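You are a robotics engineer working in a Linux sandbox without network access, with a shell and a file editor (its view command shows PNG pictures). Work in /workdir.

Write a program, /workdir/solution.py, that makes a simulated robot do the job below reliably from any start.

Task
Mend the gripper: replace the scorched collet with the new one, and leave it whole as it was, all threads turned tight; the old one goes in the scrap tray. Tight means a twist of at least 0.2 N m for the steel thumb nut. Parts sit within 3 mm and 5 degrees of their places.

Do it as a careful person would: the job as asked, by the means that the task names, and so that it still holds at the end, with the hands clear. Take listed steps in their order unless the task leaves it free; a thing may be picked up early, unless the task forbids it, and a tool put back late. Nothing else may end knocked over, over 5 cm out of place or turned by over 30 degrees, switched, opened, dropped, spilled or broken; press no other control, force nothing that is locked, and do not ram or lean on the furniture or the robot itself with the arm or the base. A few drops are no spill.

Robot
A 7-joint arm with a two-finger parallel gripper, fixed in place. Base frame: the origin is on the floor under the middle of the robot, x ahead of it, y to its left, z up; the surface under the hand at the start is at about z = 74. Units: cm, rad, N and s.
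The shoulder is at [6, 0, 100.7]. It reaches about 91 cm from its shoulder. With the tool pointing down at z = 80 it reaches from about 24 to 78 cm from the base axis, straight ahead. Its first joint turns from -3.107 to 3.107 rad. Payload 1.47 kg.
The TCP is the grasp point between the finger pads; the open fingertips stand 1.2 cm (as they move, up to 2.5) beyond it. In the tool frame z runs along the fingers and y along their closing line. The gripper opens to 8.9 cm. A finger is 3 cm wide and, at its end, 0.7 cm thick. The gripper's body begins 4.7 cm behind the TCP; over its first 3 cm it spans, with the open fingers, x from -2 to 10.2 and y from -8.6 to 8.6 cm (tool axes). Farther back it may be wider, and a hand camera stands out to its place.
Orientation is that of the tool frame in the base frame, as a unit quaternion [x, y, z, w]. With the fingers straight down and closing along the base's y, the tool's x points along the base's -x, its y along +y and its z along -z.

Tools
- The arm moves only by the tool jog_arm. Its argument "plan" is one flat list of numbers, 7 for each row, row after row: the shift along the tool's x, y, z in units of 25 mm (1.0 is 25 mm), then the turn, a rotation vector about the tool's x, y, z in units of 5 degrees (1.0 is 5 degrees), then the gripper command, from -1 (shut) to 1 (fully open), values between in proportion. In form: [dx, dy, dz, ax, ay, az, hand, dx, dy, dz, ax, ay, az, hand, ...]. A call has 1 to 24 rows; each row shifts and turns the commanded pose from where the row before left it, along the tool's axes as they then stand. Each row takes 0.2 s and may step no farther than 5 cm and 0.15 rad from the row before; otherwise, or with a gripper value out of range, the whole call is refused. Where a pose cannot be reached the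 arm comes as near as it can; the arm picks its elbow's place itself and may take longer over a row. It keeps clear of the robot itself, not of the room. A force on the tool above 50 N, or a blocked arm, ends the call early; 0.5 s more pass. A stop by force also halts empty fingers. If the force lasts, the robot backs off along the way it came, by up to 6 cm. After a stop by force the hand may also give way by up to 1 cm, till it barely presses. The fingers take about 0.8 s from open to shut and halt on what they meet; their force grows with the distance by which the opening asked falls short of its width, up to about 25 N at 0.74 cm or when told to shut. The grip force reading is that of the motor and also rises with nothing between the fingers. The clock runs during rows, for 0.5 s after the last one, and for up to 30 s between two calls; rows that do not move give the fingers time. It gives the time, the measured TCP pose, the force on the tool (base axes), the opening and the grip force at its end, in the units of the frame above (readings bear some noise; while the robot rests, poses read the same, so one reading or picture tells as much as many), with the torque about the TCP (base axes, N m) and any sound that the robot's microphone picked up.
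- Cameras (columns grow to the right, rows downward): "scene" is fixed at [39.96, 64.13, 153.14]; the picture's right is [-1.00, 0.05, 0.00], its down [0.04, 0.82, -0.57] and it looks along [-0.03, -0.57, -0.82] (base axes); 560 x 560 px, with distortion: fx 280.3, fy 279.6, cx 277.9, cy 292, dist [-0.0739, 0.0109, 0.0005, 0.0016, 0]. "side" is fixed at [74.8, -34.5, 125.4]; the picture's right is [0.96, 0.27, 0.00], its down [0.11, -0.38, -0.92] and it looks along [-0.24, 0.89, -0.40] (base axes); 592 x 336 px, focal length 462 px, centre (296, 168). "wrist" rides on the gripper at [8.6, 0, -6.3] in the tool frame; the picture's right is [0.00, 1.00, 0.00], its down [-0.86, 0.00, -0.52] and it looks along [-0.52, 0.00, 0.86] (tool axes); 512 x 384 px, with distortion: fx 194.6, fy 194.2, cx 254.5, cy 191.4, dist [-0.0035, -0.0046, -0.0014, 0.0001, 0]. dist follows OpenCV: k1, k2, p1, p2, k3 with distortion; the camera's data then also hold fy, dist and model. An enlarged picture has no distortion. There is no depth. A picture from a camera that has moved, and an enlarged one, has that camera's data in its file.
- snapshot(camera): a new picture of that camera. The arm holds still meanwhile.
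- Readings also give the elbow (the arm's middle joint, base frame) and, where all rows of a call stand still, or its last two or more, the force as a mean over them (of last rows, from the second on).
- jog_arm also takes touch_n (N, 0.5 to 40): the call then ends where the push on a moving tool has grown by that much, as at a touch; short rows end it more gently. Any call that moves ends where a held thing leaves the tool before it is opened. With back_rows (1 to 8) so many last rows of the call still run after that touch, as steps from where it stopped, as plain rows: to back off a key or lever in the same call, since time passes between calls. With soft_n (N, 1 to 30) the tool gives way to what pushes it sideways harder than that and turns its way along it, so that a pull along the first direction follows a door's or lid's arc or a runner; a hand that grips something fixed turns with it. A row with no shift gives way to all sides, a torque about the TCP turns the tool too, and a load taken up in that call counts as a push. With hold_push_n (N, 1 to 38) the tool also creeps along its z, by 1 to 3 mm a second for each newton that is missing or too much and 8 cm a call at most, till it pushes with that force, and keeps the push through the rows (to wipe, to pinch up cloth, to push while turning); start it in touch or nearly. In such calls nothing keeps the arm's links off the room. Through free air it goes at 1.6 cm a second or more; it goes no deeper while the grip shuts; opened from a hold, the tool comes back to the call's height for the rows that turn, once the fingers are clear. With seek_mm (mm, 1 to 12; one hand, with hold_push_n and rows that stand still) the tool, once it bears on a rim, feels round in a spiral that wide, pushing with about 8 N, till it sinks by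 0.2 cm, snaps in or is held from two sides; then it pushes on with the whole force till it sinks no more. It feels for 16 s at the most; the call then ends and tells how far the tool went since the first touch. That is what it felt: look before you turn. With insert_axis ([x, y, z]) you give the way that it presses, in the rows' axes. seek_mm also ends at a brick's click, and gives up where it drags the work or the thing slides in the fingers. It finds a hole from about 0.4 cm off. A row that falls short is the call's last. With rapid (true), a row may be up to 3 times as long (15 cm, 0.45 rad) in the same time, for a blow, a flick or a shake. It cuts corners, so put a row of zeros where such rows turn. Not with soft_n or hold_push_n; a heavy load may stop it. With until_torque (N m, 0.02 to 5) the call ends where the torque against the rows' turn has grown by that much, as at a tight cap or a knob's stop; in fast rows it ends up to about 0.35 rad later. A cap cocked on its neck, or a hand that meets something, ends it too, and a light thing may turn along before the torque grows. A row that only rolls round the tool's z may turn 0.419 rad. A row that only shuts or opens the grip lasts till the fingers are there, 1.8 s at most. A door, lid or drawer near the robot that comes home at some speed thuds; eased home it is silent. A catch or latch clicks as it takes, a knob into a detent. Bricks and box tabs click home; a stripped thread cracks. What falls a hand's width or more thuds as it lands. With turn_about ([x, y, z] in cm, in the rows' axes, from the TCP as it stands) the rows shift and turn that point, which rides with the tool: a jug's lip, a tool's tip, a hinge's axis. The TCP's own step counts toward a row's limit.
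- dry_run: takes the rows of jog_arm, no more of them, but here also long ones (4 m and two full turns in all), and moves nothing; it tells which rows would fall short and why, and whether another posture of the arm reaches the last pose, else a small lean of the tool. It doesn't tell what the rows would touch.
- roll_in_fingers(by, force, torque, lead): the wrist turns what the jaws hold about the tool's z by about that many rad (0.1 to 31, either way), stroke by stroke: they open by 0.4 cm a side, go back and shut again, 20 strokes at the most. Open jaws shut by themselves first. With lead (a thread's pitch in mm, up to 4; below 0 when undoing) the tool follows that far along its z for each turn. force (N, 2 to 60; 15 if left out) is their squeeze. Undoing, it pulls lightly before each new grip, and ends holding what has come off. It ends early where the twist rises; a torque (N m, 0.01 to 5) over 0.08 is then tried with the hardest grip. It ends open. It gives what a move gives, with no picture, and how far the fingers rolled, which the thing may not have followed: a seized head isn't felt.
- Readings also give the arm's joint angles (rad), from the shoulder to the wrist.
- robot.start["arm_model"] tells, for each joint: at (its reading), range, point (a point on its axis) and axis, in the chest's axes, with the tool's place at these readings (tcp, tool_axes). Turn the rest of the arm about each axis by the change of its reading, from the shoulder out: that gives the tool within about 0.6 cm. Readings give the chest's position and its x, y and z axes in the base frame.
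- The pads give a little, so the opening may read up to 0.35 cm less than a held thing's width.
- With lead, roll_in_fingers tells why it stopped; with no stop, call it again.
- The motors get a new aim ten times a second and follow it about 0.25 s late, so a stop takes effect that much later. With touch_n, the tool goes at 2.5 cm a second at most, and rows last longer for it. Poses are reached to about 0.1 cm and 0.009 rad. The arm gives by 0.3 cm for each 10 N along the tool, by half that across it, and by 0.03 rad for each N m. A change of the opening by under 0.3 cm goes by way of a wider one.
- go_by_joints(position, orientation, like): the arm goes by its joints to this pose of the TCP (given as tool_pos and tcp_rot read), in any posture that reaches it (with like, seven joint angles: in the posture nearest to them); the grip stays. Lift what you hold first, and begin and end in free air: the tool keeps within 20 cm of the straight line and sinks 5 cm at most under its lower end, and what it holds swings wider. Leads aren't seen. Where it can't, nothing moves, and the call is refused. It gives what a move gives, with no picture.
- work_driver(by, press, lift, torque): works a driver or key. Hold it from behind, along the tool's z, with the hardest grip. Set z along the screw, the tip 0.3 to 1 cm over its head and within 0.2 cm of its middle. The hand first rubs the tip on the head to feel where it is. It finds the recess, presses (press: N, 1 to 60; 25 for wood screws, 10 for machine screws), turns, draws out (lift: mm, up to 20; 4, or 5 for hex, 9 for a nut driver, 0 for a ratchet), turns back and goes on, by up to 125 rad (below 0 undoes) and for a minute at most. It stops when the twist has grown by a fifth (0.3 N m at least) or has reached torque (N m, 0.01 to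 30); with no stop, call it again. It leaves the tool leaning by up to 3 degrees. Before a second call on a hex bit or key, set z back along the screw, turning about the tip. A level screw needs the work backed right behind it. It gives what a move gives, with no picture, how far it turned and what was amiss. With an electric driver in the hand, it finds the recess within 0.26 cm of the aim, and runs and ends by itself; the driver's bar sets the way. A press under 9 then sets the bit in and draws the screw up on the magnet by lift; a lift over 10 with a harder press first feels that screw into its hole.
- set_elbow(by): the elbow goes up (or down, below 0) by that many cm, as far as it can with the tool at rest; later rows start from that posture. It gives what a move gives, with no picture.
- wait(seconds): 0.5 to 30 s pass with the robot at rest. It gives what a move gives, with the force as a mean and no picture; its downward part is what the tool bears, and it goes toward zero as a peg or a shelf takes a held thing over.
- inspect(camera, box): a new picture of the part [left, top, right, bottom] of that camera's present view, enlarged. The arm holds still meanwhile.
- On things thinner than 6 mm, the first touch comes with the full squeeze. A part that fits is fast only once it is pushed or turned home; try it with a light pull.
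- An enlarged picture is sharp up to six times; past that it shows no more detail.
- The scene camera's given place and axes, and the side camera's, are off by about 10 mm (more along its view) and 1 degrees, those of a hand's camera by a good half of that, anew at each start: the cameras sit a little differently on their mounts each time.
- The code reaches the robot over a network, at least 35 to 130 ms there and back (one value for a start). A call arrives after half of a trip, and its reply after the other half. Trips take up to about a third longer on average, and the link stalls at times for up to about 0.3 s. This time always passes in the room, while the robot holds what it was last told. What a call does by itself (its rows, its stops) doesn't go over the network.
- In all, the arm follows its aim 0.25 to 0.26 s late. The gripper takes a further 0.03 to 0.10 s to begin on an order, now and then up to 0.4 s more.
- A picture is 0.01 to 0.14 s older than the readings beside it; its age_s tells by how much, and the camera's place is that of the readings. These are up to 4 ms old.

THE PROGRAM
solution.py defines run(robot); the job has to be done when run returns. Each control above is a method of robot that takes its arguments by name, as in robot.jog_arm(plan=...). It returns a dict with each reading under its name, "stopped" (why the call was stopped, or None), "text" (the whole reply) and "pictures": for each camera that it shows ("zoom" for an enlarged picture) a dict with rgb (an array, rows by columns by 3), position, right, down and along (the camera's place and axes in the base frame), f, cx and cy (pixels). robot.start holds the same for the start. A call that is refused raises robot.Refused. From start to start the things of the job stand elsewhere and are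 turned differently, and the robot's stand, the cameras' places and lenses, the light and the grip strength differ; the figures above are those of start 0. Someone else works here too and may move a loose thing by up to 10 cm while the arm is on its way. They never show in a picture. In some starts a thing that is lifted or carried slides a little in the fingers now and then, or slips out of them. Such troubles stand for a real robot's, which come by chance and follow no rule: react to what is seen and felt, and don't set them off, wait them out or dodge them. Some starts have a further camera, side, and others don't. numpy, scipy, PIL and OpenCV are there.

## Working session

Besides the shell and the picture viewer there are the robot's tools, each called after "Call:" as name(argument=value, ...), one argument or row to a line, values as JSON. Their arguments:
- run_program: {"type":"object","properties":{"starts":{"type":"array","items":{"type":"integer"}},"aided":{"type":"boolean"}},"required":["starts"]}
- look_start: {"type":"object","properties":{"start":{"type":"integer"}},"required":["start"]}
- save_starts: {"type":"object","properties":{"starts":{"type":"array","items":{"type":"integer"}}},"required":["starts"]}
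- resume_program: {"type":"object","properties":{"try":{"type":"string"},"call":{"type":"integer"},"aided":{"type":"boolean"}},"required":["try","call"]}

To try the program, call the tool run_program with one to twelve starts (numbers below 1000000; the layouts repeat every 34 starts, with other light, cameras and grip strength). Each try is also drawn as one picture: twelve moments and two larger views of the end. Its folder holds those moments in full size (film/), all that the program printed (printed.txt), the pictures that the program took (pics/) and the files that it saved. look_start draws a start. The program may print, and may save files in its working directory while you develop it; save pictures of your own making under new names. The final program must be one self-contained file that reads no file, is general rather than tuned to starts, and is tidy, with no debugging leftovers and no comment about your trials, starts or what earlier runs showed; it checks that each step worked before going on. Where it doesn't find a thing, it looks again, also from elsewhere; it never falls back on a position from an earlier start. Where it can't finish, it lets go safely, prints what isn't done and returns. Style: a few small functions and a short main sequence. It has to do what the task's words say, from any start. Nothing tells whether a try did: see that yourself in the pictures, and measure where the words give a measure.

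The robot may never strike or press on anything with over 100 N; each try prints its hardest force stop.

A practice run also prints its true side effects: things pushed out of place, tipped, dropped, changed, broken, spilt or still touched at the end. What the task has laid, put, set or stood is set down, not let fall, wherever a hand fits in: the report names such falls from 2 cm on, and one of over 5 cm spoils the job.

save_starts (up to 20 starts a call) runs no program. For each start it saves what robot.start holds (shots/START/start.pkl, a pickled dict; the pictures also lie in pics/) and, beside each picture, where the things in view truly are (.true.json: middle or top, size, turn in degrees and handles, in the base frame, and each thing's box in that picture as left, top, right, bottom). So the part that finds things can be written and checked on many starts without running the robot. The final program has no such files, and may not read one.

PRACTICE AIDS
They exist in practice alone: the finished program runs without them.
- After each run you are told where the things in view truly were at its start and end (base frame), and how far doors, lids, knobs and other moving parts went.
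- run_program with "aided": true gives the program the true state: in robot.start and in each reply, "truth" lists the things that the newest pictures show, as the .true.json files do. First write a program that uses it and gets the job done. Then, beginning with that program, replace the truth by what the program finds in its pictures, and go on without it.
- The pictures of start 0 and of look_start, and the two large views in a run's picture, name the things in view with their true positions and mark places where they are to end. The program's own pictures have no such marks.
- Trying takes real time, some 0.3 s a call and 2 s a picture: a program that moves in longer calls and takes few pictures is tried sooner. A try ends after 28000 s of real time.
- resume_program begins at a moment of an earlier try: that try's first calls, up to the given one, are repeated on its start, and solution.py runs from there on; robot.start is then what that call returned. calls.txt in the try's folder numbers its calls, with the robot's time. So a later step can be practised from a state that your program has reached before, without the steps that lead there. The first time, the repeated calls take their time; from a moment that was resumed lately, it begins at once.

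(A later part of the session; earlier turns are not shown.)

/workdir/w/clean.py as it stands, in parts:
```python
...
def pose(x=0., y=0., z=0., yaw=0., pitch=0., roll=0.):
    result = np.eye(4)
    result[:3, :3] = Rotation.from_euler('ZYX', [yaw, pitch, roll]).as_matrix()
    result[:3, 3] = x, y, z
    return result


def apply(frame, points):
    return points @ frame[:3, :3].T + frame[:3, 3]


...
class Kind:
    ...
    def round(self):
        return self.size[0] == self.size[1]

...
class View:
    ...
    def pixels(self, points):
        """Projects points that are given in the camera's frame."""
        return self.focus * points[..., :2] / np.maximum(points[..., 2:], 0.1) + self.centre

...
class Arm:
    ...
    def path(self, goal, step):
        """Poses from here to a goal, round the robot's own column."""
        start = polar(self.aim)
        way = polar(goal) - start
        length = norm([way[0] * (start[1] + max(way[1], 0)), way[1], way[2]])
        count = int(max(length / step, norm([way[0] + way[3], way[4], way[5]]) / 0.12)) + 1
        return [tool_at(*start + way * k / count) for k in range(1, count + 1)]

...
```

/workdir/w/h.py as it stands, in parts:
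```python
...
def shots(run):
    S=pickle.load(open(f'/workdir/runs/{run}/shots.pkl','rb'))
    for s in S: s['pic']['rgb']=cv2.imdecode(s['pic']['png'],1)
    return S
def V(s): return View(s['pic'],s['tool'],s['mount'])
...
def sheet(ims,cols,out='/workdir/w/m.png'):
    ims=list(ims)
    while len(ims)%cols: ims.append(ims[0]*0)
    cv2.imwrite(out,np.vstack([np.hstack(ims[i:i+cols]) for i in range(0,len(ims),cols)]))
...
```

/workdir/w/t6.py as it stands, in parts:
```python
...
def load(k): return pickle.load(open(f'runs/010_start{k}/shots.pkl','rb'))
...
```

```bash
cd /workdir && cat src/c_arm.py src/d_site.py
```

```text
# ---------------------------------------------------------------- moving

SHOULDER = np.array([6., 0., 100.7])
DOWN = pose(roll=np.pi)
LOOK = -0.54            # the tool's pitch at which the hand camera looks straight down
SWING = 2.4             # how far the wrist may turn either way
OPEN, EMPTY = 8.87, 0.8  # the widest opening, and one at which no part can be in the fingers
SAFE_Z, HIGH_Z = BENCH + 16, BENCH + 30


def polar(tool):
    """A tool pose as (azimuth, radius, z, yaw against the azimuth, pitch, roll)."""
    x, y, _ = tool[:3, 3] - SHOULDER
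    yaw, pitch, roll = Rotation.from_matrix((tool @ DOWN)[:3, :3]).as_euler('ZYX')
    return np.array([np.arctan2(y, x), np.hypot(x, y), tool[2, 3], wrap(yaw - np.arctan2(y, x)), pitch, roll])


def tool_at(azimuth, radius, z, yaw=0., pitch=0., roll=0.):
    return pose(*SHOULDER[:2], z, azimuth) @ pose(radius, 0, 0, yaw, pitch, roll) @ DOWN


def reach_left(tool):
    """How much farther the arm could stretch at this pose."""
    wrist = apply(tool, np.array([0, 0, -24.7])) - SHOULDER
    along = wrist @ tool[:3, 2]
    return 64.9 - np.hypot(along, np.sqrt(wrist @ wrist - along ** 2) - 7.6)


def within_reach(tool):
    """A pose, drawn in if need be: an arm that is stretched right out may fold its elbow the wrong way."""
    while reach_left(tool) < 0.4:
        tool = tool_at(*polar(tool) - [0, 0.1, 0, 0, 0, 0])
    return tool


def fingertip(opening):
    """How far the fingertips stand beyond the TCP."""
    return np.sqrt(5.5 ** 2 - (opening / 2 - 0.89) ** 2) - 3


@cache
def hand_outline(opening):
    """Points on the underside of the hand: fingers, linkage, camera and wrist."""
    tip = fingertip(opening)
    fingers = [(x, side * (opening / 2 + outer * (0.7 + up / 2)), tip - up)
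               for x, side, outer, up in product(np.linspace(-1.5, 1.5, 5), (-1, 1), (0, 1), (0, 1.2, 2.4, 3.6))]
    linkage = product((-2, 2), np.linspace(-8.6, 8.6, 9), [-4.7])
    camera = product(np.linspace(4, 10.2, 4), (-2, 2), (-4.7, -7.7))
    return np.array([*fingers, *linkage, *camera, *np.vstack([ring(5.5, z=z)[::3, 0] for z in (-9, -16, -23)])])


class Arm:
    """Moves the tool, and takes the hand camera's pictures. `tool` is the measured pose, `aim` the commanded one."""

    def __init__(self, robot):
        self.robot, self.opening, self.lens = robot, OPEN, robot.start['pictures']['wrist']
        self.note(robot.start)
        camera = np.eye(4)
        camera[:3] = np.transpose([self.lens[key] for key in ('right', 'down', 'along', 'position')])
        self.mount = inv(self.tool) @ camera

    @property
    def z(self):
        return self.tool[2, 3]

    def note(self, reply, aim=None):
        self.tool = pose(*reply['tool_pos'])
        self.tool[:3, :3] = Rotation.from_quat(reply['tcp_rot']).as_matrix()
        self.aim = self.tool if aim is None or reply['stopped'] or norm(aim - self.tool) > 1.5 else aim
        self.width, self.force = reply['gripper_width'], np.array(reply['contact_force'])
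        self.wound_up = abs(reply['joint angles'][2]) > 0.7 or abs(reply['joint angles'][4]) > 1.3
        if self.opening == 0 and (self.width < EMPTY or 'left the tool' in str(reply['stopped'])):
            raise Missed('the fingers are empty')

    def follow(self, path, **stops):
        """Goes through a list of poses. False if a touch or a twist ended that early."""
        path = [within_reach(tool) for tool in path]
        for first in range(0, len(path), 24):
            poses = path[first:first + 24]
            steps = [inv(a) @ b for a, b in zip([path[first - 1] if first else self.aim] + poses, poses)]
            rows = [[*step[:3, 3] / 2.5, *Rotation.from_matrix(step[:3, :3]).as_rotvec(degrees=True) / 5,
                     2 * self.opening / OPEN - 1] for step in steps]
            reply = self.robot.jog_arm(plan=np.ravel(rows).round(5).tolist(), **stops)
            self.note(reply, poses[-1])
            if reply['stopped'] and not stops:
                raise Trouble(reply['stopped'])
            if reply['stopped']:
                return False
            if self.aim is self.tool:
                raise Missed("the arm doesn't get there")
        return True

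    def path(self, goal, step):
        """Poses from here to a goal, round the robot's own column."""
        start = polar(self.aim)
        way = polar(goal) - start
        length = norm([way[0] * (start[1] + max(way[1], 0)), way[1], way[2]])
        count = int(max(length / step, norm([way[0] + way[3], way[4], way[5]]) / 0.12)) + 1
        return [tool_at(*start + way * k / count) for k in range(1, count + 1)]

    def move(self, goal, step=3.5, rest=1, **stops):
        return self.follow(self.path(goal, step) + [goal] * rest, **stops)

    def rise(self, z, step=3.5):
        self.move(at_height(self.aim, z), step, rest=0)

    def travel(self, goal, rest=1):
        """Goes up, across and down again, over all that stands on the bench, and arrives in an easy posture."""
        above = at_height(goal, max(goal[2, 3], SAFE_Z))
        if not self.wound_up:
            if self.z < SAFE_Z - 0.5:
                self.rise(SAFE_Z)
            self.move(above, rest=rest)
        if self.wound_up:
            self.unwind(polar(goal)[0])
            self.move(above, rest=rest)
        if goal[2, 3] < SAFE_Z - 0.5 and not self.move(goal, 0.5, rest, touch_n=10):
            raise Missed('something is in the way')

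    def settle(self, goal, within=0.04):
        """Goes to a pose in free air, making up by halves for what is measured to be amiss."""
        for _ in range(12):
            amiss = polar(self.tool) - polar(goal)
            there = apart(self.tool, goal) < within and abs(amiss[2]) < 2 * within and abs(amiss[3]) < within / 6
            if there or norm(self.force) > 6:
                return
            if norm(self.aim - goal) < 1e-6:
                self.aim = tool_at(*polar(goal) + amiss / 2)
            self.move(goal)

    def feel(self, z, step=0.2):
        """Goes gently up or down to a height, giving way to rubbing. False if something stands in the way."""
        for _ in range(8):
            before = self.z
            if self.move(at_height(self.aim, z), step, touch_n=6):
                return True
            if abs(self.z - before) < 0.08:
                break
            if norm(self.force[:2]) > 2:
                self.move(pose(*self.force[:2] * 0.015) @ self.aim, rest=0)
        return False

    def spin(self, goal, rate=0.4, **stops):
        """Centres the upright tool on a goal close by, and turns it to that goal about its own axis."""
        start, end = polar(self.aim), polar(goal)
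        count = int(abs(end[3] - start[3]) / rate) + 2
        return self.follow([tool_at(*end[:2], *step) for step in np.linspace(start[2:4], end[2:4], count)], **stops)

    def jaws(self, opening):
        self.opening = opening
        self.follow([self.aim] * 2)

    def unwind(self, azimuth):
        """Goes high over the bench, and there brings the elbow up and the wrist to the middle of its range."""
        start, goal = polar(self.tool), tool_at(azimuth, 52, HIGH_Z)
        with suppress(Missed):
            self.rise(max(self.z, SAFE_Z))
            self.move(tool_at(start[0], min(start[1], 52), max(self.z, HIGH_Z), np.clip(start[3], -2.2, 2.2)))
        with suppress(self.robot.Refused):
            self.note(self.robot.go_by_joints(position=goal[:3, 3].tolist(), like=[azimuth, .5, 0, 2, 0, 1.5, 0],
                                              orientation=Rotation.from_matrix(goal[:3, :3]).as_quat().tolist()))

    def view(self, place, span):
        """A picture of all within span of a place."""
        seen = (inv(self.tool @ self.mount) @ place)[:3, 3]
        size = np.array(self.lens['rgb'].shape[1::-1])
        half = size * np.clip(self.lens['f'] * span / seen[2] / size[1], 0.1, 0.5)
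        middle = np.clip(self.lens['f'] * seen[:2] / seen[2] + size / 2, half, size - half)
        reply = self.robot.inspect(camera='wrist', box=[round(edge) for edge in (*middle - half, *middle + half)])
        return View(reply['pictures']['zoom'], self.tool, self.mount)

    def look(self, place, span, z=SAFE_Z + 1):
        """Takes the camera over a place, or as near as is safe, and takes a picture."""
        azimuth, radius = polar(place)[:2]
        self.travel(tool_at(azimuth, np.clip(radius - 8, 32, 66), z, pitch=LOOK), rest=3)
        return self.view(place, span)


# ---------------------------------------------------------------- the survey

def sight_fixture(arm, azimuth):
    """A rough frame of the top of the stack, with y away from the robot: seen from afar, then from right over it."""
    row = tool_at(azimuth, 60, BENCH + COLLET_TOP) @ DOWN
    for z, spread in ((HIGH_Z, 28), (HIGH_Z - 6, 6)):
        plane = turned_to(row, polar(row)[0])
        view = arm.look(plane, spread + 11, z)
        score, row = match(view, COLLET_ROW, plane, (spread, spread), np.arange(-np.pi, 0, 0.05), 0.2)[0]
        if score < 0.45:
            raise Missed('there is no row of collets')
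    return row


def fit_stack(arm, views, top, sure, first=None):
    """Fits the frame of the stack's top together with the camera's place on the hand."""
    def frames(x):
        return [inv(view.tool @ arm.mount @ pose(*x[:6])) @ top @ pose(*x[6:]) for view in views]

    rims = np.vstack([COLLET_ROW.rims] + [NUT.rims + [[x, 0, NUT.size[2]], [0, 0, 0]] for x in STUDS])
    spread = np.array([0.4, 0.4, 0.8, 0.01, 0.01, 0.01, 1, 1, 1, 0.05])
    change, share = fit(views, rims, frames, spread, (8, 8, 5, 3, 3, 2, 2), first)
    if share < sure:
        raise Missed("the stack doesn't look as it should")
    arm.mount = arm.mount @ pose(*change[:6])
    return top @ pose(*change[6:])


def calibrate(arm, top):
    """The exact frame of the stack's top, from pictures of many sides and then from close by the nuts."""
    views, first = [], []
    for yaw, pitch, along in ((0, LOOK, 0), (1.6, LOOK, 7), (1.6, 0, -7), (SWING, 0, 0),
                              (-1.6, LOOK, -7), (-1.6, 0, 7), (-SWING, 0, 0)):
        tool = turned_to(top @ pose(along), polar(top)[0] + yaw) @ pose(pitch=pitch) @ DOWN @ pose(-1.5, 0, -12)
        arm.move(tool, rest=4)
        views.append(arm.view(top, 12))
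        row = match(views[-1], COLLET_ROW, top, (1.7, 1.7), np.arange(-0.06, 0.061, 0.015), count=1)[0][1]
        first.append(inv(views[-1].camera) @ row)
    top = fit_stack(arm, views, top, 0.75, first)
    for x, yaw in product(STUDS, (-np.pi / 2, np.pi / 2)):
        nut = top @ pose(x, 0, NUT.size[2])
        arm.travel(turned_to(raised(nut, 2.2), polar(nut)[0] + yaw) @ DOWN, rest=4)
        views.append(arm.view(nut, 5))
    return fit_stack(arm, views, top, 0.62)


def find_fixture(arm):
    """The frame of the gripper that is to be mended, on the bench under its middle."""
    mount = arm.mount
    for azimuth in (0.3, 0.9, -0.3, -0.9, 1.4, -1.4, 0.6, 0):
        arm.mount = mount
        with suppress(Missed):
            arm.unwind(azimuth)
            return raised(calibrate(arm, sight_fixture(arm, azimuth)), -COLLET_TOP)
    raise Trouble("the gripper that is to be mended can't be found")


def find_scorched(arm, fixture):
    """The pin of the one collet that isn't yellow."""
    for along in (0, -5, 5):
        view = arm.look(fixture @ pose(along, 0, COLLET_TOP), 9 + abs(along), HIGH_Z - 8)
        pins = [pin for pin in PINS if tint(view, NEW_COLLET, fixture @ pose(pin, 0, COLLET_TOP)) < 0.5]
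        if len(pins) == 1:
            return pins[0]
    raise Trouble("the scorched collet can't be told from the others")


class Bench:
    """A map of the free bench round the fixture."""
    STEP, CELLS = 0.5, np.array([90, 70])

    def __init__(self, views, fixture):
        self.fixture = fixture
        free = np.any([colours(*view.flat(fixture, self.CELLS, self.STEP))['bench'] for view in views], 0)
        self.free = cv2.medianBlur(free.astype(np.uint8), 3)
        disc = cv2.getStructuringElement(cv2.MORPH_ELLIPSE, (31, 31))
        self.bulky = cv2.morphologyEx(1 - self.free, cv2.MORPH_OPEN, disc)
        self.x, self.y = np.meshgrid(*[np.arange(-n, n + 1) * self.STEP for n in self.CELLS])
        radius = norm(apply(fixture, np.dstack([self.x, self.y, 0 * self.x]))[..., :2] - SHOULDER[:2], axis=2)
        self.handy = (radius > 36) & (radius < 62) & (abs(self.x) < 36)
        self.free[(abs(self.x) < 15) & (self.y > -11)] = 0

    def reserve(self, kind):
        """The roomiest place that is left for a part."""
        room = cv2.distanceTransform(self.free, cv2.DIST_L2, 5) * self.STEP
        room = cv2.erode(room, np.ones((1, int((kind.size[0] - kind.size[1]) / self.STEP) + 1))) * self.handy
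        if room.max() < kind.size[1] / 2 + 2:
            raise Trouble(f'there is no room on the bench for the {kind.name}')
        x, y = self.x.flat[room.argmax()], self.y.flat[room.argmax()]
        self.free[(abs(self.x - x) < kind.size[0] / 2) & (abs(self.y - y) < kind.size[1] / 2)] = 0
        return self.fixture @ pose(x, y, kind.size[2])

    def crowding(self, points):
        """The share of the points that lie over something bulky."""
        cells = apply(inv(self.fixture), points)[:, :2] / self.STEP + self.CELLS
        column, row = np.clip(cells, 0, 2 * self.CELLS).astype(int).T
        return self.bulky[row, column].mean()
```

```bash
cd /workdir && cat src/e_job.py; cat w/h.py; cat w/dev.py
```

```text
# ---------------------------------------------------------------- the job

RIGHTING = 0.45     # the tool's pitch on a fallen part, from which it can turn by a quarter without meeting the bench


def grasp_pose(kind, place, pitch=0., aside=0.):
    """The tool's pose on a part. A hand that leans back or stands aside grips with a corner of its fingers."""
    corner = aside or np.clip(3 * pitch, -1.2, 0)
    shift = 0 if pitch < RIGHTING else -0.3 if kind.round else kind.size[2] - 0.8
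    tips = kind.grip + (1.5 + corner) * abs(np.sin(pitch)) - kind.size[2]
    return place @ pose(shift, 0, tips, pitch=pitch) @ DOWN @ pose(-corner, 0, -fingertip(kind.size[1]))


def opening_for(kind):
    return norm(kind.size[:2]) + 1.2 if kind.righted else kind.size[1] + 1.4


def attitudes(kind):
    """The ways in which a part may stand or lie. A nut on its head comes first, as it looks like an upright one too."""
    while kind.righted:
        kind = kind.righted
    fallen = [other for other in FALLEN if other.name == kind.name]
    return [other for other in fallen if other.round] + [kind] + [other for other in fallen if not other.round]


def all_round(place):
    """A place, turned in all the ways that the wrist can follow."""
    return [turned_to(place, polar(place)[0] + yaw) for yaw in np.arange(-2.6, 2.65, 0.1)]


class Job:
    def __init__(self, robot):
        self.arm = Arm(robot)
        self.held = self.grip = None      # the part in the hand, and its pose in the tool's frame
        self.tried = []                   # grasps that have failed since the last good one

    # ------------------------------------------------------------ what stands where

    def part(self, kind, x, top):
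        """A part of the stack. Its frames are turned as the hand will be that takes it."""
        home, spot = self.fixture @ pose(x, 0, top), self.bench.reserve(kind)
        if polar(spot)[3] < -np.pi / 2:
            home, spot = home @ pose(yaw=np.pi), spot @ pose(yaw=np.pi)
        if kind is NUT:
            home = turned_to(home, polar(home)[0] - SWING)
        return Part(kind, home, home, spot)

    def boxes(self, but):
        """The fixture and all loose things but one, as (top, size)."""
        boxes = [(part.place, part.kind.size) for part in self.parts if part is not but]
        if but is not self.tray:
            boxes += [(self.tray.place @ top, size) for top, size in TRAY_BOXES]
        return boxes + [(self.fixture @ top, size) for top, size in FIXTURE_BOXES]

    def ground(self, points, but, margin=0.):
        """The height of what is known to lie under points."""
        return np.max([np.where(beside(points, top, size) < margin, top[2, 3], self.fixture[2, 3])
                       for top, size in self.boxes(but)], 0)

    def rests(self, part, kind, place):
        """Whether a part at this place would neither float nor stand inside another thing."""
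        return abs(self.ground(place[:3, 3], part) + kind.size[2] - place[2, 3]) < 0.15

    def in_tray(self, part):
        return beside(part.place[:3, 3], self.tray.place, TRAY.size) < -1

    def room(self, tool, part):
        """How good a tool pose at a part is: within reach, with the hand clear, and not one that has just failed."""
        points = apply(tool, hand_outline(opening_for(part.kind)))
        clear = min(gap(points, *box).min() for box in self.boxes(part))
        yaw, pitch = polar(tool)[3:5]
        return (2 * min(1.5, reach_left(tool), reach_left(at_height(tool, SAFE_Z)))
                + np.interp(clear, [-5, 0, 0.3, 1.2], [-8, -3, 0.3, 1.2]) - 2 * self.bench.crowding(points)
                - 0.1 * max(0, 30 - norm(points[-1, :2] - SHOULDER[:2])) - 0.1 * apart(tool, part.place)
                + (0.9 if pitch > 0.4 else 0.3 * (pitch - (pitch < -0.01)))
                - np.interp(abs(yaw), [0, SWING, 2.8, 2.9], [0, 0.05, 0.4, 9])
                - sum(1.5 * np.exp(-2 * norm(tool - other) ** 2) for other in self.tried))

    def roomiest(self, places):
        """The best of several places for the held part. A fallen one needs room to be set right, too."""
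        part, kind = self.held, self.held.kind
        return max(places, key=lambda place: self.room(place @ inv(self.grip), part)
                   + (self.room(grasp_pose(kind, place, RIGHTING), part) if kind.righted else 0))

    # ------------------------------------------------------------ finding

    def sightings(self, part, view, middle, levels=(), spread=16):
        """Places in a picture that look like the part, on the bench or on other levels; the likeliest first."""
        found = [(score, kind, place) for kind, z in product(attitudes(part.kind), {self.fixture[2, 3], *levels})
                 for score, place in candidates(view, kind, at_height(middle, z + kind.size[2]), spread)
                 if score > 0.45 and self.rests(part, kind, place)]
        return [place for _, _, place in sorted(found, key=itemgetter(0), reverse=True)]

    def guesses(self, part):
        """Where a loose thing may be: where it was last, then ever farther off, on the bench or on what lies there."""
        yield part.place
        shelves = [top for top, size in self.boxes(part) if min(size[:2]) > 4 and part.kind.small]
        spots = [self.fixture @ pose(x, y) for x, y in product((-36, -18, 0, 18, 36), (-22, -6, 10))]
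        given = []
        for spot in [part.place] + sorted(spots, key=lambda spot: apart(spot, part.place)):
            view = self.arm.look(spot, 16 + part.kind.size[0] / 2, HIGH_Z)
            levels = [top[2, 3] for top in shelves if apart(top, spot) < 22]
            for place in self.sightings(part, view, spot, levels)[:6]:
                if all(apart(place, other) > 1 for other in given):
                    given.append(place)
                    yield place

    def look_closely(self, part, guess):
        """The ways in which a part seems to rest near a place: (score, kind, place)."""
        ground = at_height(guess, self.ground(guess[:3, 3], part))
        view = self.arm.look(raised(ground, part.kind.size[2]), 5 + part.kind.size[0] / 2)
        for kind in attitudes(part.kind):
            score, place = recognise(view, kind, raised(ground, kind.size[2]))
            if self.rests(part, kind, place):
                yield score, kind, place

    def find(self, part):
        """Looks till the part is plainly seen. It may lean or be half hidden, so a poor likeness gets a few tries."""
        best = (0,)
        for seen in (seen for guess in self.guesses(part) for seen in self.look_closely(part, guess)):
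            best = max(best, seen, key=itemgetter(0))
            if best[0] > 0.7:
                break
        if best[0] < (0.5 if len(self.tried) < 6 else 0.7):
            raise Trouble(f"the {part.kind.name} can't be found")
        _, part.kind, place = best
        turned = not part.kind.righted and np.cos(heading(place) - heading(part.place)) < 0
        part.place = place @ pose(yaw=np.pi * turned)

    def still_there(self, part):
        """Looks once more from where the hand is, past the fingers."""
        view = self.arm.view(part.place, part.kind.size[0] / 2 + 1.5)
        score, place = recognise(view, part.kind.shape, part.place, 0.5)
        part.place = place if score > 0.4 else part.place
        return score > 0.4

    def at_home(self, part, sure=0.55):
        return recognise(self.arm.look(part.home, 5 + part.kind.size[0] / 2), part.kind, part.home, 0.2)[0] > sure

    # ------------------------------------------------------------ taking

    def grasps(self, part):
        """The tool poses in which a part may be gripped. Those that lean forward are for setting it right."""
        kind, place = part.kind, part.place
        if place is part.home:
            return [grasp_pose(kind, place)]
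        if not kind.small:
            return [grasp_pose(kind, place @ pose(x)) for x in (0, -2, 2)]
        ways = [*product(all_round(place), np.arange(0, -1, -0.15)), *product(all_round(place), [-0.02], (-1.1, 1.1))]
        if kind.righted:
            ends = [place, place @ pose(yaw=np.pi)] if kind.righted is SPACER else [place]
            ways += product(all_round(place) if kind.round else ends, [RIGHTING])
        return [grasp_pose(kind, *way) for way in ways]

    def take(self, part):
        """Grips a part, undoes it if need be, and lifts it clear. Gives the pitch of the hand."""
        arm, kind, loose = self.arm, part.kind, part.place is not part.home
        grasp = max(self.grasps(part), key=lambda tool: self.room(tool, part))
        self.tried.append(grasp)
        pitch = polar(grasp)[4]
        askew = kind.righted and pitch < 0.4
        arm.jaws(opening_for(kind))
        above = raised(grasp, kind.size[2] + (2 if kind.righted else 0.6))
        arm.travel(above)
        arm.settle(above, 0.08)
        if not arm.feel(grasp[2, 3], 0.3) and arm.z > grasp[2, 3] + 0.3:
            raise Missed(f'something is in the way at the {kind.name}')
        if loose and not kind.righted and not self.still_there(part) and not kind.small:
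            raise Missed(f'the {kind.name} is no longer there')
        arm.jaws(0)
        if abs(arm.width - kind.size[1]) > 0.35 and not askew:
            raise Missed(f'the {kind.name} is gripped badly')
        x, _, z = (inv(arm.tool) @ part.place)[:3, 3]
        yaw = heading(part.place) - heading(grasp) if askew else 0
        self.held, self.grip = part, pose(x, 0, z) @ DOWN @ pose(pitch=-pitch) @ pose(yaw=yaw)
        if kind is NUT and not loose:
            self.unscrew(part)
        if not arm.feel(self.clear_height(arm.tool), 0.4):
            raise Missed(f"the {kind.name} doesn't come free")
        self.tried.clear()
        return pitch

    def drag(self, plate):
        """Pulls a plate that lies too near the fixture away from it, with a corner of the fingers in a hole."""
        hole = max((plate.place @ pose(x) for x in PINS[1:3]), key=lambda hole: (inv(self.fixture) @ hole)[0, 3])
        corner = turned_to(hole, heading(self.fixture) + np.pi / 2) @ pose(-0.7, pitch=LOOK) @ DOWN
        pull = pose(*-max(11.5 + (inv(self.fixture) @ hole)[1, 3], 3) * self.fixture[:3, 1])
        self.arm.jaws(0.1)
        self.arm.travel(raised(corner @ pose(1.5, 0, -fingertip(0)), 2))
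        self.arm.feel(self.arm.z - 4.5)
        self.arm.rise(self.arm.z + 0.15)
        self.arm.move(pull @ self.arm.aim, 0.3, touch_n=12)
        plate.place = pull @ plate.place

    def carry(self, part, put):
        """Takes a part and puts it somewhere, beginning anew when it is missed or lost.

        A part that has fallen over, or that can't be taken squarely from the bench, is first stood on its spot.
        """
        for _ in range(16):
            try:
                if part.place is not part.home:
                    self.find(part)
                if part is self.old and self.in_tray(part):
                    return
                x, y, z = (inv(self.fixture) @ part.place)[:3, 3] - [0, 0, part.kind.size[2]]
                if not part.kind.small and abs(x) < 18 and -10.5 < y < 0 and z < 2:
                    self.drag(part)
                    continue
                pitch = self.take(part)
                if pitch > 0.4:
                    self.set_right()
                elif part.kind.righted or put == self.seat and (pitch < -0.01 or z > 0.2):
                    self.park()
                else:
                    return put()
            except Missed:
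                self.recover(part)
        raise Trouble(f"the {part.kind.name} couldn't be moved")

    def let_go(self):
        """Lowers what may still be between the fingers till it stands, opens them and lifts the hand."""
        arm = self.arm
        with suppress(Missed):
            if self.held:
                arm.jaws(0)
                arm.feel(BENCH, 0.3)
        self.held = None
        arm.jaws(arm.opening or min(arm.width + 1.4, OPEN))
        with suppress(Missed):
            arm.feel(max(arm.z, SAFE_Z), 0.5)

    def recover(self, part):
        """Frees the hand after a miss. A part that was missed or lost at its own place may still be there."""
        near_home = part.place is part.home and self.arm.width > EMPTY
        if self.held:
            part.place = at_height(turned_to(self.arm.tool @ self.grip, heading(part.place)), part.place[2, 3])
            near_home = apart(part.place, part.home) < 4
        self.let_go()
        part.place = part.home if near_home and self.at_home(part, 0.33) else part.place.copy()

    # ------------------------------------------------------------ putting

    def clear_height(self, tool):
        """The least height of the tool at which the hand and what it holds pass safely over everything."""
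        kind = self.held.kind
        foot = apply(self.grip, kind.rims[:, 0] - [0, 0, kind.size[2]])
        points = apply(tool, np.vstack([hand_outline(kind.size[1]), foot]))
        under = np.maximum(self.ground(points, self.held, 2), self.fixture[2, 3] + 2.8)
        return tool[2, 3] + (under + 1.8 - points[:, 2]).max()

    def haul(self, place):
        """Takes the held part over a place: low, and over the fixture only by the short way from its front."""
        arm, goal = self.arm, place @ inv(self.grip)
        gates = [pose(*-10 * self.fixture[:3, 1]) @ tool for tool in (arm.aim, goal)
                 if beside(tool[:3, 3], self.fixture, STRIPPER.size) < 0 and apart(arm.tool, goal) > 1]
        for stop in gates + [goal]:
            z = max(map(self.clear_height, [arm.tool] + arm.path(stop, 1.5)))
            arm.rise(z, 2.5)
            arm.move(at_height(stop, z), 2.5)

    def release(self, place):
        self.held.place = place
        self.arm.jaws(opening_for(self.held.kind))
        self.held = None
        self.arm.rise(SAFE_Z, 2)

    def set_down(self, place):
        """Lowers the held part till it stands, and lets go. False if it meets something else."""
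        depth = (place @ inv(self.grip))[2, 3]
        self.haul(place)
        self.arm.feel(depth + 0.8, 0.5)
        if self.arm.feel(depth - 1.5, 0.12) or self.arm.z > depth + 1.3:
            return False
        self.release(at_height(turned_to(self.arm.tool @ self.grip, heading(place)), place[2, 3]))
        return True

    def park(self):
        part = self.held
        for _ in range(3):
            spot = at_height(part.spot, self.fixture[2, 3] + part.kind.size[2])
            part.place = spot
            if self.set_down(self.roomiest(all_round(spot)) if part.kind.small else spot):
                return
            part.spot = turned_to(self.bench.reserve(part.kind), heading(part.spot))
        raise Trouble(f"the {part.kind.name} can't be set down")

    def set_right(self):
        """Parks a fallen part with a quarter turn toward upright."""
        was, self.held.kind = self.held.kind, self.held.kind.righted
        down, up = (kind.size[2] / 2 * kind.round for kind in (was, was.righted))
        self.grip = self.grip @ pose(z=-down, pitch=np.pi / 2) @ pose(z=up)
        self.park()

    def scrap(self):
        for _ in range(4):
            floor = raised(self.tray.place, TRAY_FLOOR - TRAY.size[2] + self.held.kind.size[2])
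            self.old.place = floor
            floor = self.roomiest(turned_to(floor @ pose(x, y), polar(floor)[0]) @ pose(pitch=pitch)
                                  for x, y, pitch in product(range(-3, 4), range(-2, 3), (0, -0.15, -0.3, -0.45)))
            self.haul(floor)
            if self.still_there(self.tray) and self.set_down(floor):
                return
            self.find(self.tray)
        raise Trouble("the scorched collet can't be put in the tray")

    def gauge(self):
        """Measures how the part lies between the fingers."""
        kind, guess = self.held.kind, self.arm.tool @ self.grip
        self.grip = inv(self.arm.tool) @ measure(self.arm.view(guess, kind.size[0] / 2 + 1.5), kind.shape, guess)

    def seat(self):
        """Slides the held part down its pin or studs."""
        arm, part = self.arm, self.held
        place = part.home @ (pose(z=THREAD, yaw=2 * SWING) if part.kind is NUT else pose())
        tip = self.fixture[2, 3] + (PIN_TOP if part is self.new else STUD_TOP)
        entry = at_height(place, tip + part.kind.size[2] + 0.3)
        self.haul(place)
        for x, y in ((0, 0), (0, 0), (.15, 0), (-.15, 0), (0, .15), (0, -.15), (.3, 0), (-.3, 0)):
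            self.gauge()
            arm.settle(entry @ pose(x, y) @ inv(self.grip))
            depth = (place @ inv(self.grip))[2, 3]
            arm.feel(depth - 0.4)
            if arm.z < depth + 0.3 and (part.kind is not NUT or self.run_down(part)):
                return self.release(part.home)
            arm.feel(self.clear_height(arm.tool), 0.4)
        self.park()
        raise Missed(f"the {part.kind.name} doesn't go home")

    # ------------------------------------------------------------ the nuts

    def stroke(self, nut, angle, rate=0.4, **stops):
        """Grips a nut anew and turns it along its thread, clockwise from above. Gives the angle that the hand went."""
        def place(turned):
            height = np.clip(nut.place[2, 3] - nut.home[2, 3] - turned * LEAD / (2 * np.pi), 0, THREAD)
            return turned_to(raised(nut.home, height), polar(nut.home)[0] + angle / 2 - turned)

        self.arm.jaws(opening_for(NUT))
        self.arm.spin(grasp_pose(NUT, place(0)))
        self.arm.settle(grasp_pose(NUT, place(0)), 0.1)
        self.arm.jaws(0)
        self.arm.spin(grasp_pose(NUT, place(angle)), rate, **stops)
        turned = angle / 2 - polar(self.arm.tool)[3]
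        nut.place = place(turned)
        return turned

    def comes_off(self):
        """Pulls lightly at the nut in the hand."""
        return self.arm.move(raised(self.arm.aim, 0.9), 0.15, touch_n=6)

    def unscrew(self, nut):
        for _ in range(20):
            self.stroke(nut, -2 * SWING)
            if self.comes_off():
                return
        raise Trouble("a thumb nut doesn't come off")

    def run_down(self, nut):
        """Screws a nut to just short of its seat, as one nut alone would tilt the stack. False if it doesn't catch."""
        nut.place = raised(nut.home, THREAD)
        self.stroke(nut, 2 * SWING)
        if self.comes_off():
            return False
        for _ in range(10):
            self.stroke(nut, 2 * SWING, until_torque=TIGHT)
            if nut.place[2, 3] < nut.home[2, 3] + 1.2 * LEAD:
                return True
        raise Trouble('a thumb nut jams on its thread')

    def tighten(self, nut):
        """Gives a nut a short stroke. If it resists at once it is tight, and is turned on till the fingers slip."""
        above = raised(grasp_pose(NUT, turned_to(nut.home, polar(nut.home)[0] + SWING / 2)), 2)
        self.arm.travel(above)
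        self.arm.settle(above, 0.08)
        if not self.arm.feel(above[2, 3] - 1.9, 0.3):
            raise Missed('something is in the way at a thumb nut')
        tight = self.stroke(nut, SWING, 0.11, until_torque=TIGHT) < 0.6
        if tight:
            self.stroke(nut, 1.6, 0.05)
        self.arm.jaws(opening_for(NUT))
        return tight

    # ------------------------------------------------------------ the steps

    def survey(self):
        """Finds the gripper, its scorched collet, the new one and the tray, and room for the parts."""
        arm = self.arm
        self.fixture = find_fixture(arm)
        views = [arm.look(self.fixture @ pose(x, y), 50, HIGH_Z) for x, y in ((-22, -14), (22, -14), (0, 0))]
        self.bench = Bench(views, self.fixture)
        keeper, stripper = self.part(KEEPER, 0, KEEPER_TOP), self.part(STRIPPER, 0, COLLET_TOP)
        self.nuts = [self.part(NUT, x, COLLET_TOP + NUT.size[2]) for x in STUDS]
        spacers = [self.part(SPACER, x, KEEPER_TOP + SPACER.size[2]) for x in STUDS]
        self.stack = [keeper, *spacers, stripper, *self.nuts]
        self.new = self.part(NEW_COLLET, find_scorched(arm, self.fixture), COLLET_TOP)
        self.old = Part(OLD_COLLET, self.new.home, self.new.home, self.new.spot)
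        self.tray = Part(TRAY, self.fixture)
        self.parts = [*self.stack, self.old, self.new]
        for part in (self.new, self.tray):
            seen = (place for view in views[::-1] for place in self.sightings(part, view, self.fixture, spread=36))
            part.place = next(seen, self.fixture)
            self.find(part)

    def take_apart(self):
        for part in self.stack[::-1]:
            self.carry(part, self.park)

    def change_collet(self):
        self.carry(self.old, self.scrap)
        self.carry(self.new, self.seat)

    def put_together(self):
        for part in self.stack:
            self.carry(part, self.seat)

    def tighten_nuts(self):
        """Tightens the nuts in turn, till each has been found tight three times."""
        tight = dict.fromkeys(self.nuts, 0)
        for nut in self.nuts * 14:
            try:
                tight[nut] += self.tighten(nut)
            except Missed:
                self.let_go()
            if min(tight.values()) >= 3:
                return
        raise Trouble("the thumb nuts don't get tight")

    def check(self):
        for part in (self.new, *self.stack[-3:]):
            if not self.at_home(part):
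                raise Trouble(f"the {part.kind.name} isn't in its place")
        self.find(self.old)
        if not self.in_tray(self.old):
            raise Trouble("the scorched collet isn't in the tray")

    def withdraw(self):
        """Sets down what the hand holds, and takes the hand clear."""
        with suppress(Trouble):
            if self.held and self.arm.feel(SAFE_Z):
                self.park()
        self.let_go()
        self.arm.unwind(polar(self.arm.tool)[0])


def run(robot):
    job = Job(robot)
    steps = [job.survey, job.take_apart, job.change_collet, job.put_together, job.tighten_nuts, job.check]
    try:
        while steps:
            steps[0]()
            steps.pop(0)
    except (Trouble, robot.Refused) as trouble:
        print(f'Stopped: {trouble}. Not done: {", ".join(step.__name__.replace("_", " ") for step in steps)}.')
    with suppress(Trouble, robot.Refused):
        job.withdraw()
import pickle,glob,time,sys,re
exec(open('/workdir/w/clean.py').read())
np.set_printoptions(suppress=True,precision=2,linewidth=170)
def shots(run):
    S=pickle.load(open(f'/workdir/runs/{run}/shots.pkl','rb'))
    for s in S: s['pic']['rgb']=cv2.imdecode(s['pic']['png'],1)
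    return S
def V(s): return View(s['pic'],s['tool'],s['mount'])
def fixture_of(run):
    l=[l for l in open(f'/workdir/runs/{run}/log.txt') if l.startswith(' calibrate')][-1].split('->')[1]
    n=[float(x) for x in re.findall(r'-?\d+\.?\d*',l)[:4]]
    return pose(*n[:2],n[2]-(9.8 if n[2]>80 else 0),np.radians(n[3]))
def sheet(ims,cols,out='/workdir/w/m.png'):
    ims=list(ims)
    while len(ims)%cols: ims.append(ims[0]*0)
    cv2.imwrite(out,np.vstack([np.hstack(ims[i:i+cols]) for i in range(0,len(ims),cols)]))
def tile(s,txt,sc=1):
    im=cv2.resize(np.ascontiguousarray(s['pic']['rgb'][...,::-1]),(int(512*sc),int(384*sc)),interpolation=cv2.INTER_AREA); cv2.putText(im,txt,(3,14),0,0.45,(0,255,255),1); return im
def overlay(s,kind,place,txt='',sc=1):
    v=V(s); im=np.ascontiguousarray(s['pic']['rgb'][...,::-1])
    for p in v.pixels(apply(inv(v.camera)@place,kind.rims[:,0])): cv2.circle(im,(int(p[0]*16),int(p[1]*16)),14,(0,0,255),-1,cv2.LINE_AA,4)
    im=cv2.resize(im,(int(512*sc),int(384*sc)),interpolation=cv2.INTER_AREA); cv2.putText(im,txt,(3,14),0,0.45,(0,255,255),1); return im


# ================================================================ DEV LOGGING
import pickle, time, traceback
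np.set_printoptions(suppress=True, precision=2, linewidth=200)
_LOG = None; _SHOTS = []; _T = {'t': 0, 'truth': []}
def log(*a):
    global _LOG
    if _LOG is None: _LOG = open('log.txt', 'w')
    print(*a, file=_LOG, flush=True)
def _p(f):
    if f is None or not isinstance(f, np.ndarray) or f.shape != (4, 4):
        k = getattr(f, 'kind', f); return k.name + (' INVERTED' if k.round else ' LYING') * bool(k.righted) if isinstance(k, Kind) else getattr(f, '__name__', f)
    up = f if f[2, 2] > 0 else f @ DOWN
    return '%s%s' % (f[:3, 3], Rotation.from_matrix(up[:3, :3]).as_euler('ZYX', degrees=True).round(1))
_note = Arm.note
def _note2(self, r, aim=None):
    _T['t'] = r['t']
    try: _note(self, r, aim)
    finally:
        ex = {k: v for k, v in r.items() if k not in ('text', 'pictures', 'truth', 'chest position', 'chest axes', 't', 'tool_pos', 'tcp_rot', 'contact_force', 'torque', 'gripper_width', 'grasp_force', 'joint angles', 'elbow', "joints allow a turn about the tool's z of", 'mean force', 'arm_model') and v}
        log('     .', r['t'], _p(self.tool), 'aim', (self.aim - self.tool)[:3, 3], 'F', r['contact_force'], 'Tz', r['torque'][2], 'w', r['gripper_width'], r['grasp_force'], 'q3', r['joint angles'][2], 'q5', r['joint angles'][4], 'q7', r['joint angles'][6], 'ez', r['elbow'][2], str(ex)[:330].replace('the force on the tool changed by as much as was asked', 'touch') if ex else '')
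Arm.note = _note2
_view = Arm.view
def _view2(self, place, span):
    robot = self.robot
    class R:
        def inspect(s, **k):
            r = robot.inspect(**k); _T['truth'] = r.get('truth', [])
            pic = dict(r['pictures']['zoom']); pic['png'] = cv2.imencode('.png', pic.pop('rgb'))[1]
            _SHOTS.append(dict(pic=pic, tool=self.tool, mount=self.mount, place=place, truth=_T['truth'], t=_T['t'], tag='<'.join([f.name for f in traceback.extract_stack()[-4::-1] if f.name != 'g'][:2])))
            log('   shot', len(_SHOTS) - 1, k['box']); return r
    self.robot = R()
    try: return _view(self, place, span)
    finally: self.robot = robot
Arm.view = _view2
def _truth(kind, place):
    c = [t for t in _T['truth'] if kind.name in t['name'] and 'centre' in t]
    if not c or place is None: return 'truth %s' % [(t['centre'], t['yaw'], t['tilt']) for t in c]
    t = min(c, key=lambda t: norm(t['centre'][:2] - place[:2, 3]))
    return 'ERR %s yaw %s tilt %s' % (raised(place, 0)[:3, 3] - place[:3, 2] * kind.size[2] / 2 * (kind.round or not kind.righted) - t['centre'], t['yaw'], t['tilt'])
def _wrap(owner, name, ind, extra=None):
    f = owner[name] if isinstance(owner, dict) else getattr(owner, name)
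    def g(*a, **k):
        args = [_p(x) for x in a if not isinstance(x, (Job, Arm, View, Bench))]
        if not extra: log(ind + name.upper(), _T['t'], *args)
        t0 = time.process_time()
        try: r = f(*a, **k)
        except Exception as e:
            log(ind + name.upper(), 'RAISED', repr(e)); raise
        if extra: log(ind + name, *args, '->', extra(a, r), '(%.1fs)' % (time.process_time() - t0))
        return r
    g.__name__ = name
    owner.__setitem__(name, g) if isinstance(owner, dict) else setattr(owner, name, g)
G = globals()
for n in ('survey', 'take_apart', 'change_collet', 'put_together', 'tighten_nuts', 'check', 'withdraw', 'carry', 'recover'): _wrap(Job, n, '')
for n in ('find', 'take', 'seat', 'set_down', 'scrap', 'unscrew', 'set_right', 'release', 'let_go', 'drag'): _wrap(Job, n, ' ')
_wrap(Job, 'tighten', '', lambda a, r: '%.2f' % r)
_wrap(Job, 'stroke', '   ', lambda a, r: '%.2f z %.2f' % (r, a[0].arm.z))
_wrap(Job, 'run_down', ' ', lambda a, r: r)
_wrap(Job, 'roomiest', '  ', lambda a, r: '%s polar %s room %.1f' % (_p(r), polar(r @ inv(a[0].grip)), a[0].room(r @ inv(a[0].grip), a[0].held)))
_wrap(Job, 'grasps', '  ', lambda a, r: (lambda t: '%s polar %s room %.1f' % (_p(t), polar(t), a[0].room(t, a[1])))(max(r, key=lambda t: a[0].room(t, a[1]))))
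_wrap(Bench, 'reserve', '  ', lambda a, r: '%s local %s' % (_p(r), (inv(a[0].fixture) @ r)[:2, 3]))
_wrap(Arm, 'feel', '   ', lambda a, r: '%s z %.2f' % (r, a[0].z))
_wrap(Arm, 'settle', '   ', lambda a, r: 'off %s' % ((a[0].tool - a[1])[:3, 3]))
_wrap(G, 'calibrate', ' ', lambda a, r: '%s %s' % (_p(r), _truth(STRIPPER, None)))
_wrap(G, 'fit', '     ', lambda a, r: '%s %.2f' % (r[0].round(3).tolist(), r[1]))
_fit = G['fit']
_wrap(G, 'recognise', '  ', lambda a, r: '%.2f %s %s' % (r[0], _p(r[1]), _truth(a[1], r[1] if r[0] > 0.5 else None)))
_wrap(G, 'measure', '  ', lambda a, r: 'moved %s %s' % (_p(inv(a[2]) @ r), _truth(a[1], r)))
_wrap(Job, 'at_home', '  ', lambda a, r: r)
_wrap(Job, 'sightings', '  ', lambda a, r: [_p(x) for x in r])
_wrap(Job, 'haul', '  '); _wrap(Arm, 'unwind', '  ')
_wrap(G, 'candidates', '   ', lambda a, r: ['%.2f %s' % (x[0], x[1][:3, 3]) for x in r[:3]])
_wrap(G, 'tint', '   ', lambda a, r: '%.2f' % r)
_p0 = _p
def _p(f):
    if callable(f) or hasattr(f, '__next__') or isinstance(f, (list, tuple)) or (isinstance(f, np.ndarray) and f.shape != (4, 4)): return getattr(f, '__name__', '')
    return _p0(f)
_run = run
def run(robot):
    try: _run(robot)
    except Exception:
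        log(traceback.format_exc()); raise
    finally: pickle.dump(_SHOTS, open('shots.pkl', 'wb'))
```

```bash
cd /workdir && cat > w/ds.py <<'E'
exec(open('/workdir/w/h.py').read())
import os
out=[]
for d in sorted(glob.glob('runs/0[12]*_start*')+glob.glob('runs/03[0-5]*_start*')):
    if not os.path.exists(d+'/shots.pkl'): continue
    try: S=pickle.load(open(d+'/shots.pkl','rb'))
    except Exception as e: continue
    for i,s in enumerate(S):
        if 'look_closely' in s.get('tag','') and s['truth']:
            s['id']=f'{d[5:]}:{i}'; out.append(s)
pickle.dump(out,open('w/close.pkl','wb'))
print(len(out))
from collections import Counter
c=Counter()
for s in out:
    near=[t for t in s['truth'] if 'centre' in t and norm(np.array(t['centre'][:2])-s['place'][:2,3])<2.5]
    c[tuple((t['name'],round(t.get('tilt',0)/45)*45) for t in near)]+=1
for k,v in c.most_common(40): print(v,k)
E
python3 w/ds.py; nproc
```

```text
1376
213 (('steel thumb nut', 0),)
188 (('white spacer', 0),)
180 (('new collet', 0),)
172 ()
148 (('scrap tray', 0),)
90 (('black stripper plate', 0),)
81 (('white spacer', 90),)
77 (('steel thumb nut', 90),)
73 (('silver keeper plate', 0),)
48 (('scorched collet', 0), ('scrap tray', 0))
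33 (('white spacer', 180),)
31 (('steel thumb nut', 180),)
30 (('new collet', 90),)
5 (('silver keeper plate', 180),)
2 (('collet', 0),)
1 (('scorched collet', 0),)
1 (('silver keeper plate', 0), ('scorched collet', 0))
1 (('white spacer', 90), ('steel thumb nut', 90))
1 (('steel thumb nut', 90), ('steel thumb nut', 0))
1 (('steel thumb nut', 90), ('steel thumb nut', 90))
2
```

```bash
cd /workdir && cat > w/ds2.py <<'E'
exec(open('/workdir/w/h.py').read())
S=pickle.load(open('w/close.pkl','rb'))
E=[]
for s in S:
    near=[t for t in s['truth'] if 'centre' in t and norm(np.array(t['centre'][:2])-s['place'][:2,3])<2.5 and 'nut' in t['name'] and 60<t['tilt']<120]
    if near:
        s['pic']['rgb']=cv2.imdecode(s['pic']['png'],1); s['t0']=near[0]; E.append(s)
pickle.dump(E,open('w/edge.pkl','wb'))
print(E[0]['t0'])
ims=[]
for s in E[::2][:40]:
    v=V(s); c=s['t0']['centre']
    plane=pose(*c,np.radians(s['t0']['yaw']))
    x,y=np.meshgrid(*[np.arange(-100,100)*0.025]*2)
    px=v.pixels(apply(inv(v.camera)@plane,np.dstack([x,y,0*x])))
    im=cv2.remap(s['pic']['rgb'][...,::-1].copy(),px[...,0].astype('f'),px[...,1].astype('f'),cv2.INTER_CUBIC)
    cv2.putText(im,s['id'],(2,12),0,0.4,(0,255,255),1); ims.append(im)
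sheet(ims,8)
E
python3 w/ds2.py
```

```text
{'name': 'steel thumb nut', 'centre': [43.8, 23.9, 75.3], 'size': [2.7, 2.7, 1.5], 'yaw': 88.0, 'tilt': 90, 'foot_top_z': [73.4, 77.2]}
```

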